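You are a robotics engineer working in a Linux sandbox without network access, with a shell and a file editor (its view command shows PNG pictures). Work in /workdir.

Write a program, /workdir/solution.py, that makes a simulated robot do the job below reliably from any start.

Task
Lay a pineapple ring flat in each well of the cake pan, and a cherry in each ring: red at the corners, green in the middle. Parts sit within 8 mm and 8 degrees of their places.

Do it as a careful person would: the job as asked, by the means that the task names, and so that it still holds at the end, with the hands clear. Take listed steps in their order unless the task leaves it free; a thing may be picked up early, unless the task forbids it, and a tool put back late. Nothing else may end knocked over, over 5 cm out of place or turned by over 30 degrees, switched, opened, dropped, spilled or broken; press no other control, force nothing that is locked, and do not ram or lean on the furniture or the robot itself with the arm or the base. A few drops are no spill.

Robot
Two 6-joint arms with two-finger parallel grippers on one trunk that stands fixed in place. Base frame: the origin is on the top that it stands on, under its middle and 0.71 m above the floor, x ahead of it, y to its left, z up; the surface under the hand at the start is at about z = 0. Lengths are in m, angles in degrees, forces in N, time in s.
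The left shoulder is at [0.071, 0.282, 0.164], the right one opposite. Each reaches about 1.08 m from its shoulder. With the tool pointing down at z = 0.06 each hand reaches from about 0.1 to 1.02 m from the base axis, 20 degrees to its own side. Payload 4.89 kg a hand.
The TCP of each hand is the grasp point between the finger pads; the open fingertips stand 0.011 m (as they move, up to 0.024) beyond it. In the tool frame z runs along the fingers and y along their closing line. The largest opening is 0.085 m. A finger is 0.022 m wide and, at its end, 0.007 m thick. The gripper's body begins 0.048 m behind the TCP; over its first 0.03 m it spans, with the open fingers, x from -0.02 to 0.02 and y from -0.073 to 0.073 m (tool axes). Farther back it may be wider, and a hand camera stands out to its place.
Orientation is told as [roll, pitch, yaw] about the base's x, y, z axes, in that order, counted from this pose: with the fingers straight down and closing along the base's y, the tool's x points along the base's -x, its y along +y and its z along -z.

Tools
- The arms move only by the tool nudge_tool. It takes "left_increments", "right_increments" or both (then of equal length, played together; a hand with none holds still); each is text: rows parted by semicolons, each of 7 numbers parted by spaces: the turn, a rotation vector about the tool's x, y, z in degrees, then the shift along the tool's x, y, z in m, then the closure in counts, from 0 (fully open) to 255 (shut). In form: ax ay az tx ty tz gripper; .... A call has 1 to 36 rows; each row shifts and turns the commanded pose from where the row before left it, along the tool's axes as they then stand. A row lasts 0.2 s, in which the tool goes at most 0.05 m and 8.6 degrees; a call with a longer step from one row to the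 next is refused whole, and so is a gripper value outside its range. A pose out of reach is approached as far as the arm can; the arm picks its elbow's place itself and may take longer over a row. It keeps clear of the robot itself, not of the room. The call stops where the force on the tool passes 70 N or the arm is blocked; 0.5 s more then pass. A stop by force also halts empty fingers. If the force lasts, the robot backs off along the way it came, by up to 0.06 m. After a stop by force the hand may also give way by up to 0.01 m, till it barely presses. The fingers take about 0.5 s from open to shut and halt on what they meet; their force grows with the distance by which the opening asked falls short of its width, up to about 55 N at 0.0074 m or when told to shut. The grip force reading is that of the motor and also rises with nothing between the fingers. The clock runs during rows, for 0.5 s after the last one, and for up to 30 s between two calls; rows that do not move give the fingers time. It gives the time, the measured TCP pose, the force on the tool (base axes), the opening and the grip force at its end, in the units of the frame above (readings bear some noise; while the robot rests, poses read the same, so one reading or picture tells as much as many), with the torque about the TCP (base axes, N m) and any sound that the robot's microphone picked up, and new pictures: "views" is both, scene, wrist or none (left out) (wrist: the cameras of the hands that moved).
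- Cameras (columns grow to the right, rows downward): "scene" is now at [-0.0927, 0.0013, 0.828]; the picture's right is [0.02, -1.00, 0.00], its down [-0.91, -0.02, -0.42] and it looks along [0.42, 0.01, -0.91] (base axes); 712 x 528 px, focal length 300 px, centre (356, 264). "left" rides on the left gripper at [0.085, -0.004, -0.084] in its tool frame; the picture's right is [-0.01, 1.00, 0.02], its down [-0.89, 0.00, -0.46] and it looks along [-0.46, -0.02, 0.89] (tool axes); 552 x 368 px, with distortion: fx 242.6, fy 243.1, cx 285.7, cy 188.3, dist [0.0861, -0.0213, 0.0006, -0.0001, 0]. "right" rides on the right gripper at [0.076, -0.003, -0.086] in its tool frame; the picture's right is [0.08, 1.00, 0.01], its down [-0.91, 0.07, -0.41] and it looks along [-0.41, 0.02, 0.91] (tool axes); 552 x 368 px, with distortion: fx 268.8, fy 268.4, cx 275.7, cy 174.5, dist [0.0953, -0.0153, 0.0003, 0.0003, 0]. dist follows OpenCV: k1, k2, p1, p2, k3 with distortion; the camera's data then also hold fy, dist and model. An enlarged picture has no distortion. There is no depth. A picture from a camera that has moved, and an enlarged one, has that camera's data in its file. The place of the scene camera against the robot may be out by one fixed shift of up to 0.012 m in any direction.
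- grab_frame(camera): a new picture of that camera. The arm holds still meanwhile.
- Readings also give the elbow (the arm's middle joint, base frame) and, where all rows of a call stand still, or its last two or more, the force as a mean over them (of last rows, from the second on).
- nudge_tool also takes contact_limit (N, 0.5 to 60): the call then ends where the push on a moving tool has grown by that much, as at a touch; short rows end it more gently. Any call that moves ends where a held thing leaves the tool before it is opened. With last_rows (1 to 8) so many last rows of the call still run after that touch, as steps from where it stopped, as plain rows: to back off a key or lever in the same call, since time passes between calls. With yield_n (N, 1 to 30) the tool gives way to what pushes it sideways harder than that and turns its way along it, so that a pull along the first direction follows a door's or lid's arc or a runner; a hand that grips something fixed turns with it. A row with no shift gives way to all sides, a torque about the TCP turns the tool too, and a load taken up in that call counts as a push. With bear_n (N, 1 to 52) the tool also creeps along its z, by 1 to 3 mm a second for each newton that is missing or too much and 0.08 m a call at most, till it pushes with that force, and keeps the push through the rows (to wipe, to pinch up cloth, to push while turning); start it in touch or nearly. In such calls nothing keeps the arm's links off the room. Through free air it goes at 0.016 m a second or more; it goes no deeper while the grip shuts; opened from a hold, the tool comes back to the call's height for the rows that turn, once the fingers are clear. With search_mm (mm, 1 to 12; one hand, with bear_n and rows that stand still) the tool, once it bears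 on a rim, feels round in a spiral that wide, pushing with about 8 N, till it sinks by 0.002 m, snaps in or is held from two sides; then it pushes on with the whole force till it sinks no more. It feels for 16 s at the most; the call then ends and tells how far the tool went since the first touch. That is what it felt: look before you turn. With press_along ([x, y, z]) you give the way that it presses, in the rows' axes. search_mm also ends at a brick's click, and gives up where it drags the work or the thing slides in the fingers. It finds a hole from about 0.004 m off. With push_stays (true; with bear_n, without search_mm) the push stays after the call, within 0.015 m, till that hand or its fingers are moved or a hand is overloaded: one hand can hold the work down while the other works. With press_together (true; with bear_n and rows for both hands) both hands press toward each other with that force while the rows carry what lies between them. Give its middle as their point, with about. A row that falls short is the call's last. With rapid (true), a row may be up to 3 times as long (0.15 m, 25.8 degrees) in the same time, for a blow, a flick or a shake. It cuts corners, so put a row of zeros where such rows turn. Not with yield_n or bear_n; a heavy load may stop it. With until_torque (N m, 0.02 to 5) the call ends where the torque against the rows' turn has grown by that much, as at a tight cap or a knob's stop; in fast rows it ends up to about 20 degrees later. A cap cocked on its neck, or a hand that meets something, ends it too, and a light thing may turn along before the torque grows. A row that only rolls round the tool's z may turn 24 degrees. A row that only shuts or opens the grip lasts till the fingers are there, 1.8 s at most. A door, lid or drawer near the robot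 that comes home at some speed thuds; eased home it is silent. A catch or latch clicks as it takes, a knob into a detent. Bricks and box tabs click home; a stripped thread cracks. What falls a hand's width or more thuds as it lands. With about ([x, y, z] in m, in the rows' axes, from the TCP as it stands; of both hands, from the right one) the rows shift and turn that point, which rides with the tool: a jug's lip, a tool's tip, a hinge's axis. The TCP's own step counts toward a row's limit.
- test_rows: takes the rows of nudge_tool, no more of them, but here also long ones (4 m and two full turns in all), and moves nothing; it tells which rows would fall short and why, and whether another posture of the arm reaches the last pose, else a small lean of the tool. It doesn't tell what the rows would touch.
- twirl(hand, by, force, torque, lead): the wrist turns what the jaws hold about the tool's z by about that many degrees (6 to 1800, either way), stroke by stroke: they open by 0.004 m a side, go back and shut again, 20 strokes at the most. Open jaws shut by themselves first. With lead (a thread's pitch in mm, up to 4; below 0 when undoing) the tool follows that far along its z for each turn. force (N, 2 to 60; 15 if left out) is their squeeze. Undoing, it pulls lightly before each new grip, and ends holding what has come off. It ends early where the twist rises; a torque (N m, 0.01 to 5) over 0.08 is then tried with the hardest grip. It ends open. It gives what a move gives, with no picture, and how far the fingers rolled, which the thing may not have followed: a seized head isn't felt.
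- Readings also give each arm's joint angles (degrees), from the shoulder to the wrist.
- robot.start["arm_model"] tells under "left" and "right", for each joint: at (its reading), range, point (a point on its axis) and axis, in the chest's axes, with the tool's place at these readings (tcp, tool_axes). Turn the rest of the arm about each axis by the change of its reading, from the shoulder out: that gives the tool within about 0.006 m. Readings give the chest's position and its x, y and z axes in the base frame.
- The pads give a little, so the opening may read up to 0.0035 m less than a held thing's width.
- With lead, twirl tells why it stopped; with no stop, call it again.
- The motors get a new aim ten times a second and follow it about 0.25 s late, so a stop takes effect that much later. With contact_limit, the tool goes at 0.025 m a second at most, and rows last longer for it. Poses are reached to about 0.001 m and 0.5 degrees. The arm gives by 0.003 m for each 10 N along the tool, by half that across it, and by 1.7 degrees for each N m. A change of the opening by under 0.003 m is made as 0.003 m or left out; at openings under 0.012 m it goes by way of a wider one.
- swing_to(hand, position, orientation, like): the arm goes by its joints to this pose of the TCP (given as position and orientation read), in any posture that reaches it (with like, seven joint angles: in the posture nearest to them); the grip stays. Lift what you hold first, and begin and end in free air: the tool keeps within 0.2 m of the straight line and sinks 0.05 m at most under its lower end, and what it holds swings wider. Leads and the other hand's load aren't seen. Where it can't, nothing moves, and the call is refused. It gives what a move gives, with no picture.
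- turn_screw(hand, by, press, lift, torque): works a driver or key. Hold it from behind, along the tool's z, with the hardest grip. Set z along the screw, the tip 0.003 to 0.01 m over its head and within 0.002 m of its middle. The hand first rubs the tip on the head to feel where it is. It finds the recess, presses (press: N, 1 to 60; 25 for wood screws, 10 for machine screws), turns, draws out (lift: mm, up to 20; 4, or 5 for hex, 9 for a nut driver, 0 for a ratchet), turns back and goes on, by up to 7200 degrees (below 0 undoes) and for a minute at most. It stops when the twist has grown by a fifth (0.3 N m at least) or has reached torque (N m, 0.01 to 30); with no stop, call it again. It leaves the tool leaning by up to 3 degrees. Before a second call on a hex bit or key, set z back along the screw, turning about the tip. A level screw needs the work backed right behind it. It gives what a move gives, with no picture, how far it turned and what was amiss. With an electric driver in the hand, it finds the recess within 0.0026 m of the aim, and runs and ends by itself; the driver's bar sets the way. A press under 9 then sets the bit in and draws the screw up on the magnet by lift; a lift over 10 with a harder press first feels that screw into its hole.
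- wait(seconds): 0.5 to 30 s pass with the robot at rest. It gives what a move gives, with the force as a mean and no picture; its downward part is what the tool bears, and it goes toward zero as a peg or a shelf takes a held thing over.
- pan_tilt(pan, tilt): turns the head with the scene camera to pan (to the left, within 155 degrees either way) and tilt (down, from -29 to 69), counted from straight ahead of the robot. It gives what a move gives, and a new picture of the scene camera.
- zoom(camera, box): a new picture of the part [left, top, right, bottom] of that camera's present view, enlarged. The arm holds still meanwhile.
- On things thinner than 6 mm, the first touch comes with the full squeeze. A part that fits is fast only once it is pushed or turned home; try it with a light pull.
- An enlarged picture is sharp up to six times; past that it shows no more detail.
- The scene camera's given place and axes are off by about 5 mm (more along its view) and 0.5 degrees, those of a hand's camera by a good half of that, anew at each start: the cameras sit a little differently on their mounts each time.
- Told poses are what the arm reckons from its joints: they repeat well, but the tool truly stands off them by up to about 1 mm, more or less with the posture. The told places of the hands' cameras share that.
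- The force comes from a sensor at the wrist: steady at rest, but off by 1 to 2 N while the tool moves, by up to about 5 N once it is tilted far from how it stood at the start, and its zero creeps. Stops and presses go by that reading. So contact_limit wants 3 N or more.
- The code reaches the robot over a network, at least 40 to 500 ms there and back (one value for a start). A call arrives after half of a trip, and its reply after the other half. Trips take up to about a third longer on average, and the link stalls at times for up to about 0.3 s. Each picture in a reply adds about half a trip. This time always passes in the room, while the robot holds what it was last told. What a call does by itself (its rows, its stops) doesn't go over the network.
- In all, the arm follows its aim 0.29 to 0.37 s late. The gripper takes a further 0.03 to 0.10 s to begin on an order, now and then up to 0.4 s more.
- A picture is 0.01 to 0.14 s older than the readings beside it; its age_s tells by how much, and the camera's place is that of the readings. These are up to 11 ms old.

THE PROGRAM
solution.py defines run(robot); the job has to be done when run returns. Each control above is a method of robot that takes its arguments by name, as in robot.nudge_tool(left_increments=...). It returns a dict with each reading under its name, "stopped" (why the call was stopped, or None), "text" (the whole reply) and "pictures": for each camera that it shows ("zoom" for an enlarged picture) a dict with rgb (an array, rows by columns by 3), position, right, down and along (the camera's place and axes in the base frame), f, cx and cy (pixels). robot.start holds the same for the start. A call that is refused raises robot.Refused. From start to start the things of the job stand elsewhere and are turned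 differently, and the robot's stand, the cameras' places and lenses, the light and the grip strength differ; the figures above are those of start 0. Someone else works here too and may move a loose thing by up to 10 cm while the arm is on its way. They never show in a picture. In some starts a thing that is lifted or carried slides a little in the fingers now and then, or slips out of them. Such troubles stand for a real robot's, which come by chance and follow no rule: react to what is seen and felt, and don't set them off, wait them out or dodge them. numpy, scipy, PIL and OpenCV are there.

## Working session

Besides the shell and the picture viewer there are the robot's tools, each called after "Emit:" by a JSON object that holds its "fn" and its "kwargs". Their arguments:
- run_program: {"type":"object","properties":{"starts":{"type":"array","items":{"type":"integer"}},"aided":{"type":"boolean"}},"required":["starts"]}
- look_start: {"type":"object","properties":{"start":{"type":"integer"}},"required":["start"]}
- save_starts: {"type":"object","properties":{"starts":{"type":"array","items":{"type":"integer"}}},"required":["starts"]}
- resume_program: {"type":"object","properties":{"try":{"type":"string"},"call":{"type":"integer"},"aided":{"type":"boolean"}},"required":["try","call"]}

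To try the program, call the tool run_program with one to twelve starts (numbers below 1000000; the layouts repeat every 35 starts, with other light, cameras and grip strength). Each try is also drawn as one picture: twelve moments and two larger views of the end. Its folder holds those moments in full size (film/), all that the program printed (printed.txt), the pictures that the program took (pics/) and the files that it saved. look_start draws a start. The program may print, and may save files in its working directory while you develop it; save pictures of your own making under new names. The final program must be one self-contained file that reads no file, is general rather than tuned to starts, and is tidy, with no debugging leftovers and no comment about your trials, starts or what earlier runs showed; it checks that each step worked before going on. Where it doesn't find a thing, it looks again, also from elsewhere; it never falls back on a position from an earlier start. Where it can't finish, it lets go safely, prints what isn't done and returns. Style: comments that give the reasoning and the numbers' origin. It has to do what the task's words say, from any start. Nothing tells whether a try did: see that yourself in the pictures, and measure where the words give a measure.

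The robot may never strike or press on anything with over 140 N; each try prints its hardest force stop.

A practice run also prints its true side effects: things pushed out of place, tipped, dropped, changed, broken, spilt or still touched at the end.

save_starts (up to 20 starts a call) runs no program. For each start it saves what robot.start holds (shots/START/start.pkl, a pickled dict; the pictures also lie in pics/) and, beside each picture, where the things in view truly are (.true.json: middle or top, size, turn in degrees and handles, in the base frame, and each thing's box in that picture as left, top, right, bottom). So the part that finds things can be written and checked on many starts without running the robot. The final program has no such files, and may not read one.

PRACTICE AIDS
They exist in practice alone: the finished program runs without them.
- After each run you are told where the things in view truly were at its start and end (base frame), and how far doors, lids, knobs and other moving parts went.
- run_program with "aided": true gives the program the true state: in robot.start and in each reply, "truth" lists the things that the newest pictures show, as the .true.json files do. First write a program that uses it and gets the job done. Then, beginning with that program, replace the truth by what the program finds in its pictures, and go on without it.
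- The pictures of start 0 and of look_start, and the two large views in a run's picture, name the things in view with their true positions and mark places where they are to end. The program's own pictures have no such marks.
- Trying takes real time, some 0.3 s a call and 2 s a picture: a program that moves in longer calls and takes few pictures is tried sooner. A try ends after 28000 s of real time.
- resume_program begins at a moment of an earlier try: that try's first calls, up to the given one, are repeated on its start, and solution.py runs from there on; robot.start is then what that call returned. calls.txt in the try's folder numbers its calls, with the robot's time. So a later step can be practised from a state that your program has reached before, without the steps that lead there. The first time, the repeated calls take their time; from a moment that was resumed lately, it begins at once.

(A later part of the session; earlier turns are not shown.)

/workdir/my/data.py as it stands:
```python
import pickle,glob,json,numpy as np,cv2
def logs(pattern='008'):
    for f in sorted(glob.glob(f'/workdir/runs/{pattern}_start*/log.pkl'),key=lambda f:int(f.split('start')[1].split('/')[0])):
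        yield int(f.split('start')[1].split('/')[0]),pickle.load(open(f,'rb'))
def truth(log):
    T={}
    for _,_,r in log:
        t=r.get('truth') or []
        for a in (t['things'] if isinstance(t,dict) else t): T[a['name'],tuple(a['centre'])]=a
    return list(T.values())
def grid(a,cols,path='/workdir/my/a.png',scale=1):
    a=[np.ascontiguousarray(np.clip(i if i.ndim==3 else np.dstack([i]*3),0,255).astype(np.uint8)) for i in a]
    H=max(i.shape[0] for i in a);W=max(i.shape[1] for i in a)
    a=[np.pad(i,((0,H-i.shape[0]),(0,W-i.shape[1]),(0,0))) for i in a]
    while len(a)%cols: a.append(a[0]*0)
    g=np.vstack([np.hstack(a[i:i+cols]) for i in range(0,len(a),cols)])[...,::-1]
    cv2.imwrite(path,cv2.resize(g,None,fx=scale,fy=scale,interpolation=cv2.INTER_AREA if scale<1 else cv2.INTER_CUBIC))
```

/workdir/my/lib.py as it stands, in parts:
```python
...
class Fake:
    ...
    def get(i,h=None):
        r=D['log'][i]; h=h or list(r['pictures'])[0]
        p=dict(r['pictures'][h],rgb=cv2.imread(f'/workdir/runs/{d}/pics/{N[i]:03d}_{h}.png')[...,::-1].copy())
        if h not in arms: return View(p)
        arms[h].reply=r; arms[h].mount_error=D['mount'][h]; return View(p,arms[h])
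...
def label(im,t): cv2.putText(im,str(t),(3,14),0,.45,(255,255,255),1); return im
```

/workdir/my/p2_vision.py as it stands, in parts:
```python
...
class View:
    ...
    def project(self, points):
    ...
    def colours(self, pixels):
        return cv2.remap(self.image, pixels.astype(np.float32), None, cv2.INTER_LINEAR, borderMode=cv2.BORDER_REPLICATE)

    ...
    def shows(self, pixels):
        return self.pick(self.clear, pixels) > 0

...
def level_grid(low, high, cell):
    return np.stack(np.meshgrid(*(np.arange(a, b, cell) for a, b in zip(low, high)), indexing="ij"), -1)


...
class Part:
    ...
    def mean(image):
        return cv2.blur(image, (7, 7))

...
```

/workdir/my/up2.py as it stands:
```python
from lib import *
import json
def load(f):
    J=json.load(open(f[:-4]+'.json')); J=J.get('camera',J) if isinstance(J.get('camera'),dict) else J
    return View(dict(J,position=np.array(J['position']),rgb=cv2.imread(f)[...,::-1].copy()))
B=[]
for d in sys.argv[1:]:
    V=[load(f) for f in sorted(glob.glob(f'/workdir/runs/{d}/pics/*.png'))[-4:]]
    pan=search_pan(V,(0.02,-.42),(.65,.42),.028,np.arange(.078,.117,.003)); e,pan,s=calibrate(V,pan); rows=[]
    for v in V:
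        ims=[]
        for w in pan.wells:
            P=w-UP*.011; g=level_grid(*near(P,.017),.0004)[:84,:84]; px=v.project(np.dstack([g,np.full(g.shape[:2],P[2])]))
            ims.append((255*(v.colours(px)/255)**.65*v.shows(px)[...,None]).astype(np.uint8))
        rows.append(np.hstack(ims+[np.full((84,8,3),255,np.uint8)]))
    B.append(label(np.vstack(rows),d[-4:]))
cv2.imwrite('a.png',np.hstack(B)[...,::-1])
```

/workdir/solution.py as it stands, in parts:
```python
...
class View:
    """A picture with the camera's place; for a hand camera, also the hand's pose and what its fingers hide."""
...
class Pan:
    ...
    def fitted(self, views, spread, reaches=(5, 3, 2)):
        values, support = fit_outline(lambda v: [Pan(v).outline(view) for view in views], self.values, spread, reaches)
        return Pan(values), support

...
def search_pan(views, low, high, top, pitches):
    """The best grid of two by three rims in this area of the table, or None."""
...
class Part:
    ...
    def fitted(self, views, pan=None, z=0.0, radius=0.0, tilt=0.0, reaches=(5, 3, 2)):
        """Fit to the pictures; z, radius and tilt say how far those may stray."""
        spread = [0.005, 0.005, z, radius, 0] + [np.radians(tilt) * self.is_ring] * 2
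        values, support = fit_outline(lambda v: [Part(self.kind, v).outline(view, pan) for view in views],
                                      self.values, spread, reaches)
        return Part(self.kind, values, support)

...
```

View /workdir/my/a.png

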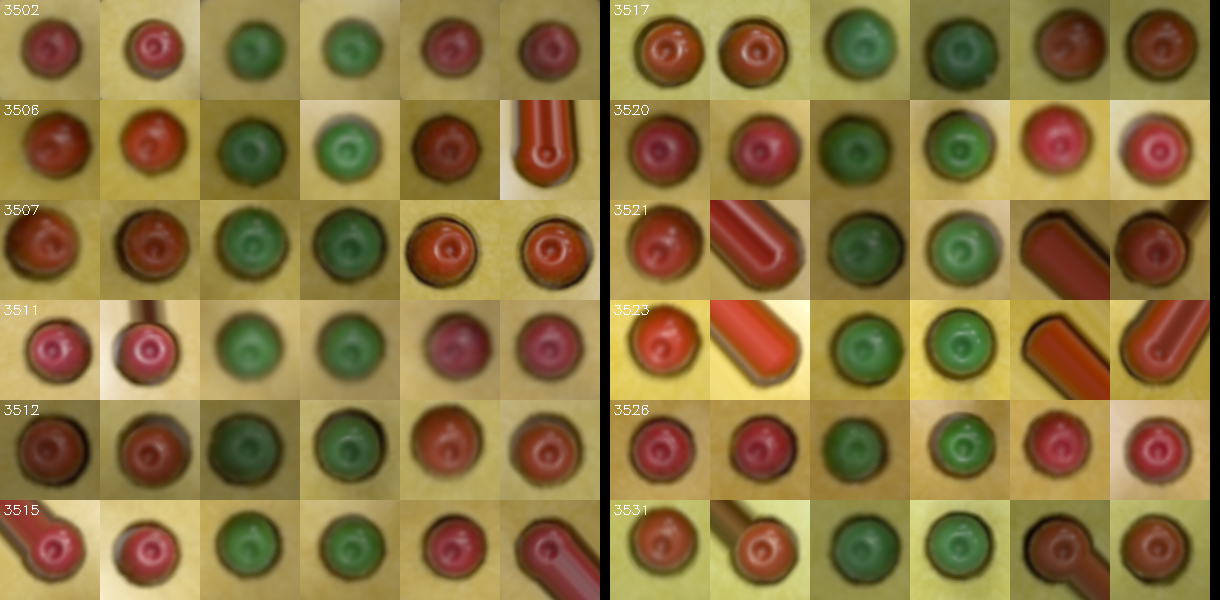

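```bash
cd /workdir/my && python3 up2.py 037_start3521 037_start3523 037_start3506
```

```text
(no output)
```

View /workdir/my/a.png

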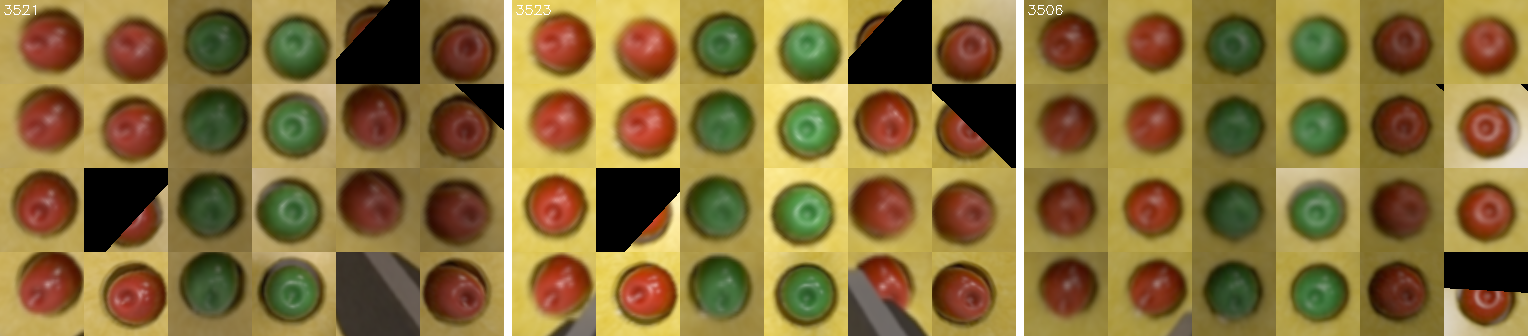

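View /workdir/runs/037_start3526/film.png

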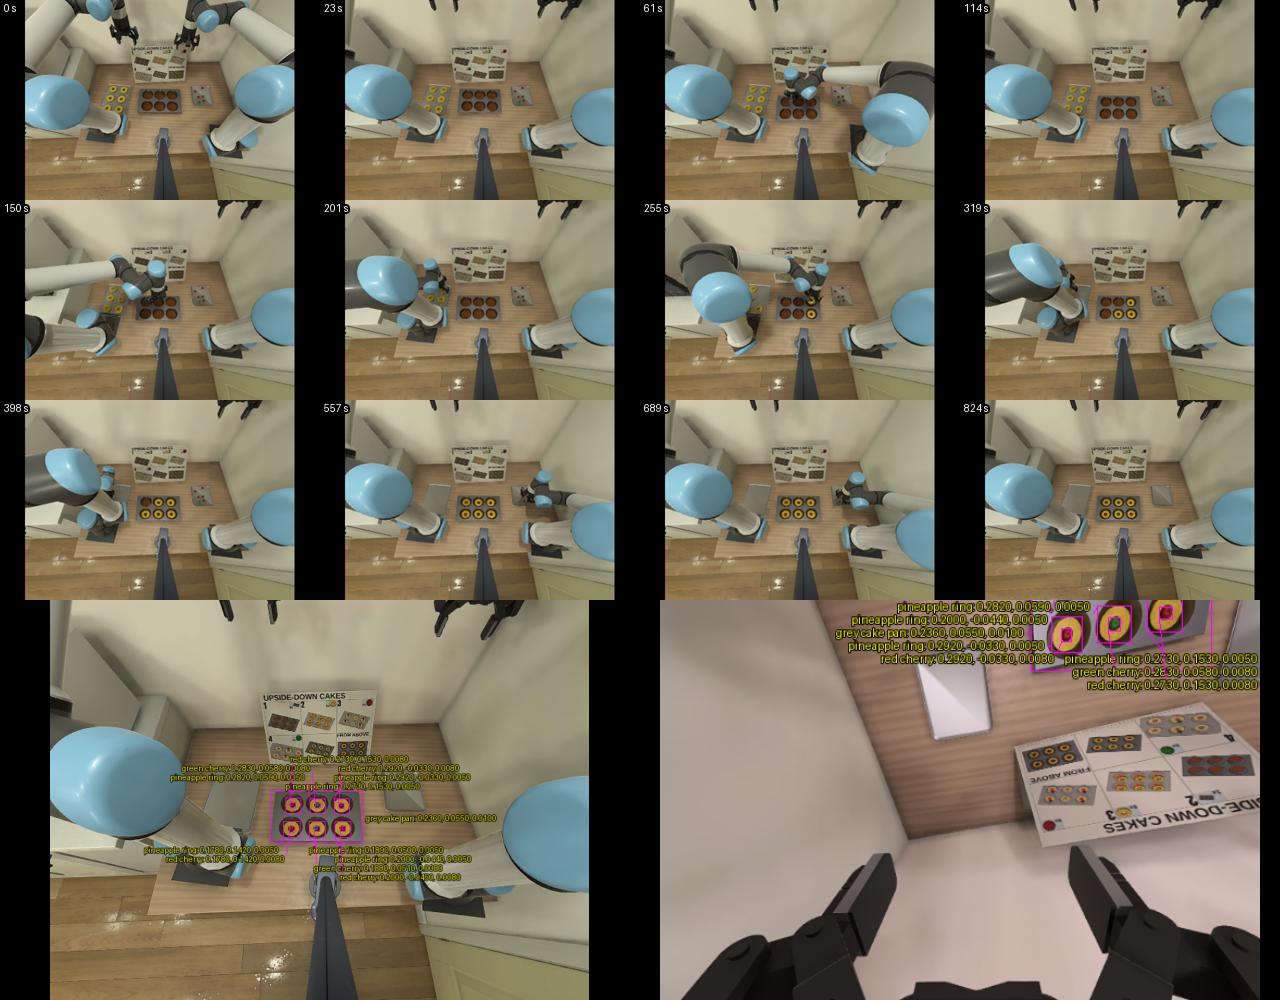

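```bash
cd /workdir && md5sum solution.py my/cand_037.py && sed -n 1,26p runs/037_start3526/calls.txt | cut -c1-220; ls runs/037_start3526/pics | head -44 | grep png | tr '\n' ' '; echo; for d in runs/037_*; do echo "$d: $(cat $d/printed.txt | tr '\n' '|')"; done
cd my && cat > mv2.py <<'E'
from lib import *
import json
def load(f):
    J=json.load(open(f[:-4]+'.json')); J=J.get('camera',J) if isinstance(J.get('camera'),dict) else J
    return View(dict(J,position=np.array(J['position']),rgb=cv2.imread(f)[...,::-1].copy()))
for f in sorted(glob.glob('/workdir/runs/037_start3526/pics/*.png'))[:24]:
    v=load(f)
    pan=search_pan([v],(0.02,-.42),(.65,.42),.024,np.arange(.087,.099,.003))
    if pan:
        pan,s=pan.fitted([v],[.01,.01,0,3,.002,.002])
        print(f[-14:],'camera',np.round(v.position,3),'pan',np.round(pan.centre[:2],3),'%.2f'%s)
E
python3 mv2.py
```

```text
d27adffc9a57d64b3aa2bbc5e90e27ab  solution.py
d27adffc9a57d64b3aa2bbc5e90e27ab  my/cand_037.py
1 3.1 s nudge_tool
2 5.3 s nudge_tool
3 7.5 s nudge_tool
4 10.0 s nudge_tool
5 12.2 s nudge_tool
6 17.7 s nudge_tool
7 23.1 s nudge_tool
8 41.2 s test_rows
9 46.4 s nudge_tool
10 46.6 s test_rows
11 50.6 s nudge_tool
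12 50.9 s test_rows
13 54.9 s nudge_tool
14 55.1 s test_rows
15 58.3 s nudge_tool
16 58.8 s test_rows
17 60.8 s nudge_tool
18 63.6 s nudge_tool
19 65.8 s nudge_tool
20 66.1 s test_rows
21 70.9 s nudge_tool
22 73.5 s nudge_tool
23 75.6 s nudge_tool
24 78.2 s nudge_tool
25 80.8 s nudge_tool
26 82.9 s nudge_tool
000_left.png 000_right.png 000_scene.png 001_left.png 001_right.png 002_left.png 002_right.png 004_left.png 004_right.png 005_left.png 005_right.png 006_left.png 006_right.png 008_left.png 008_right.png 014_right.png 017_right.png 019_right.png 022_right.png 027_right.png 031_left.png 031_right.png 
runs/037_start3502: Done: each well holds its ring and its cherry.|
runs/037_start3506: Looking again: a red cherry is not where it was|Done: each well holds its ring and its cherry.|
runs/037_start3507: Done: each well holds its ring and its cherry.|
runs/037_start3511: Done: each well holds its ring and its cherry.|
runs/037_start3512: Done: each well holds its ring and its cherry.|
runs/037_start3515: Done: each well holds its ring and its cherry.|
runs/037_start3517: Done: each well holds its ring and its cherry.|
runs/037_start3520: Done: each well holds its ring and its cherry.|
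runs/037_start3521: Done: each well holds its ring and its cherry.|
runs/037_start3523: Done: each well holds its ring and its cherry.|
runs/037_start3526: Looking again: the pan is not where it was|Done: each well holds its ring and its cherry.|
runs/037_start3531: Done: each well holds its ring and its cherry.|
s/000_left.png camera [0.41 0.28 0.44] pan [0.29 0.05] 0.95
/000_right.png camera [ 0.48 -0.08  0.37] pan [0.32 0.06] 0.47
/000_scene.png camera [-0.09  0.01  0.83] pan [0.29 0.05] 0.98
s/001_left.png camera [0.39 0.27 0.43] pan [0.29 0.05] 0.97
/001_right.png camera [ 0.4  -0.26  0.43] pan [0.3  0.04] 1.00
s/002_left.png camera [0.39 0.17 0.43] pan [0.29 0.05] 1.00
/002_right.png camera [ 0.4  -0.16  0.43] pan [0.3  0.04] 1.00
s/004_left.png camera [0.32 0.22 0.43] pan [0.29 0.05] 0.98
/004_right.png camera [ 0.33 -0.21  0.43] pan [0.3  0.04] 0.99
s/005_left.png camera [0.3  0.17 0.49] pan [0.3  0.05] 0.94
/005_right.png camera [ 0.31 -0.16  0.49] pan [0.29 0.05] 0.89
s/006_left.png camera [0.3  0.27 0.49] pan [0.3  0.05] 0.89
/006_right.png camera [ 0.31 -0.26  0.49] pan [0.29 0.04] 0.93
s/008_left.png camera [0.47 0.27 0.43] pan [0.3  0.05] 0.95
/008_right.png camera [ 0.46 -0.28  0.43] pan [0.3  0.05] 0.76
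/014_right.png camera [ 0.34 -0.    0.25] pan [0.3  0.05] 0.98
/017_right.png camera [0.24 0.01 0.25] pan [0.3  0.05] 0.96
/019_right.png camera [0.25 0.12 0.25] pan [0.29 0.05] 0.95
/022_right.png camera [0.22 0.06 0.18] pan [0.3  0.05] 0.86
/027_right.png camera [0.22 0.1  0.19] pan [0.24 0.05] 0.85
s/031_left.png camera [0.38 0.29 0.43] pan [0.23 0.06] 0.54
/031_right.png camera [ 0.39 -0.28  0.43] pan [0.24 0.04] 1.00
s/033_left.png camera [0.38 0.19 0.43] pan [0.24 0.05] 0.57
/033_right.png camera [ 0.39 -0.18  0.43] pan [0.24 0.05] 1.00
```

```bash
cd /workdir && grep -nE "open\(|pickle|truth|imwrite|imread|np\.load|np\.save|import os|import sys|time\.sleep|start [0-9]|TODO|debug" solution.py; awk 'length>120' solution.py | wc -l; python3 -m pyflakes solution.py 2>&1 | head; grep -n "print(" solution.py
```

```text
0
python3.13: No module named pyflakes
1426:                print("Done: each well holds its ring and its cherry.")
1429:            print("Looking again:", trouble)
1433:                print("While taking the hands away:", trouble)
1435:    print("Not in place:", ", ".join(job.not_done()))
```

```bash
cd /workdir/my && cat > mv3.py <<'E'
from lib import *
import json
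def load(f):
    J=json.load(open(f[:-4]+'.json')); J=J.get('camera',J) if isinstance(J.get('camera'),dict) else J
    return View(dict(J,position=np.array(J['position']),rgb=cv2.imread(f)[...,::-1].copy()))
ims=[]
F=sorted(glob.glob('/workdir/runs/037_start3506/pics/*_right.png'))
for f in F:
    v=load(f)
    if v.position[1]>-0.2: continue
    g=level_grid((.16,-.5),(.42,-.24),.0015)[:170,:170][::-1,::-1]
    px=v.project(np.dstack([g,np.full(g.shape[:2],.009)]))
    if v.shows(px).mean()<.3: continue
    im=np.ascontiguousarray((255*(v.colours(np.ascontiguousarray(px))/255)**.75*v.shows(px)[...,None]).astype(np.uint8))
    label(im,f.split('/')[-1][:3]+' z%.2f'%v.position[2]); ims.append(im)
while len(ims)%8: ims.append(ims[0]*0)
cv2.imwrite('b.png',np.vstack([np.hstack(ims[i:i+8]) for i in range(0,len(ims),8)])[...,::-1])
E
python3 mv3.py
```

```text
(no output)
```

View /workdir/my/b.png

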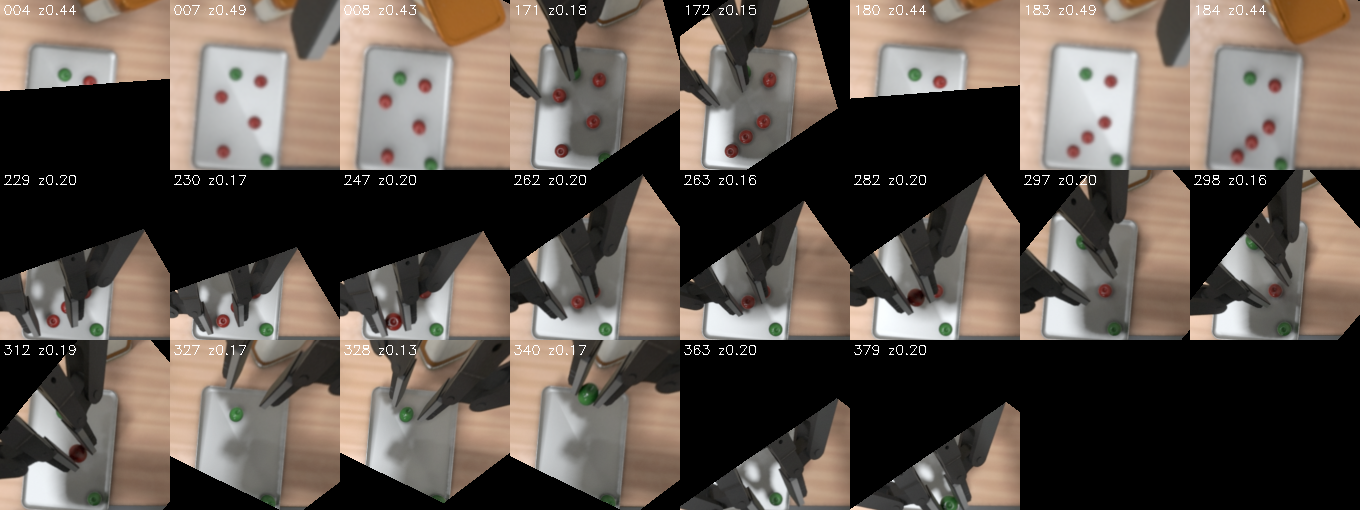

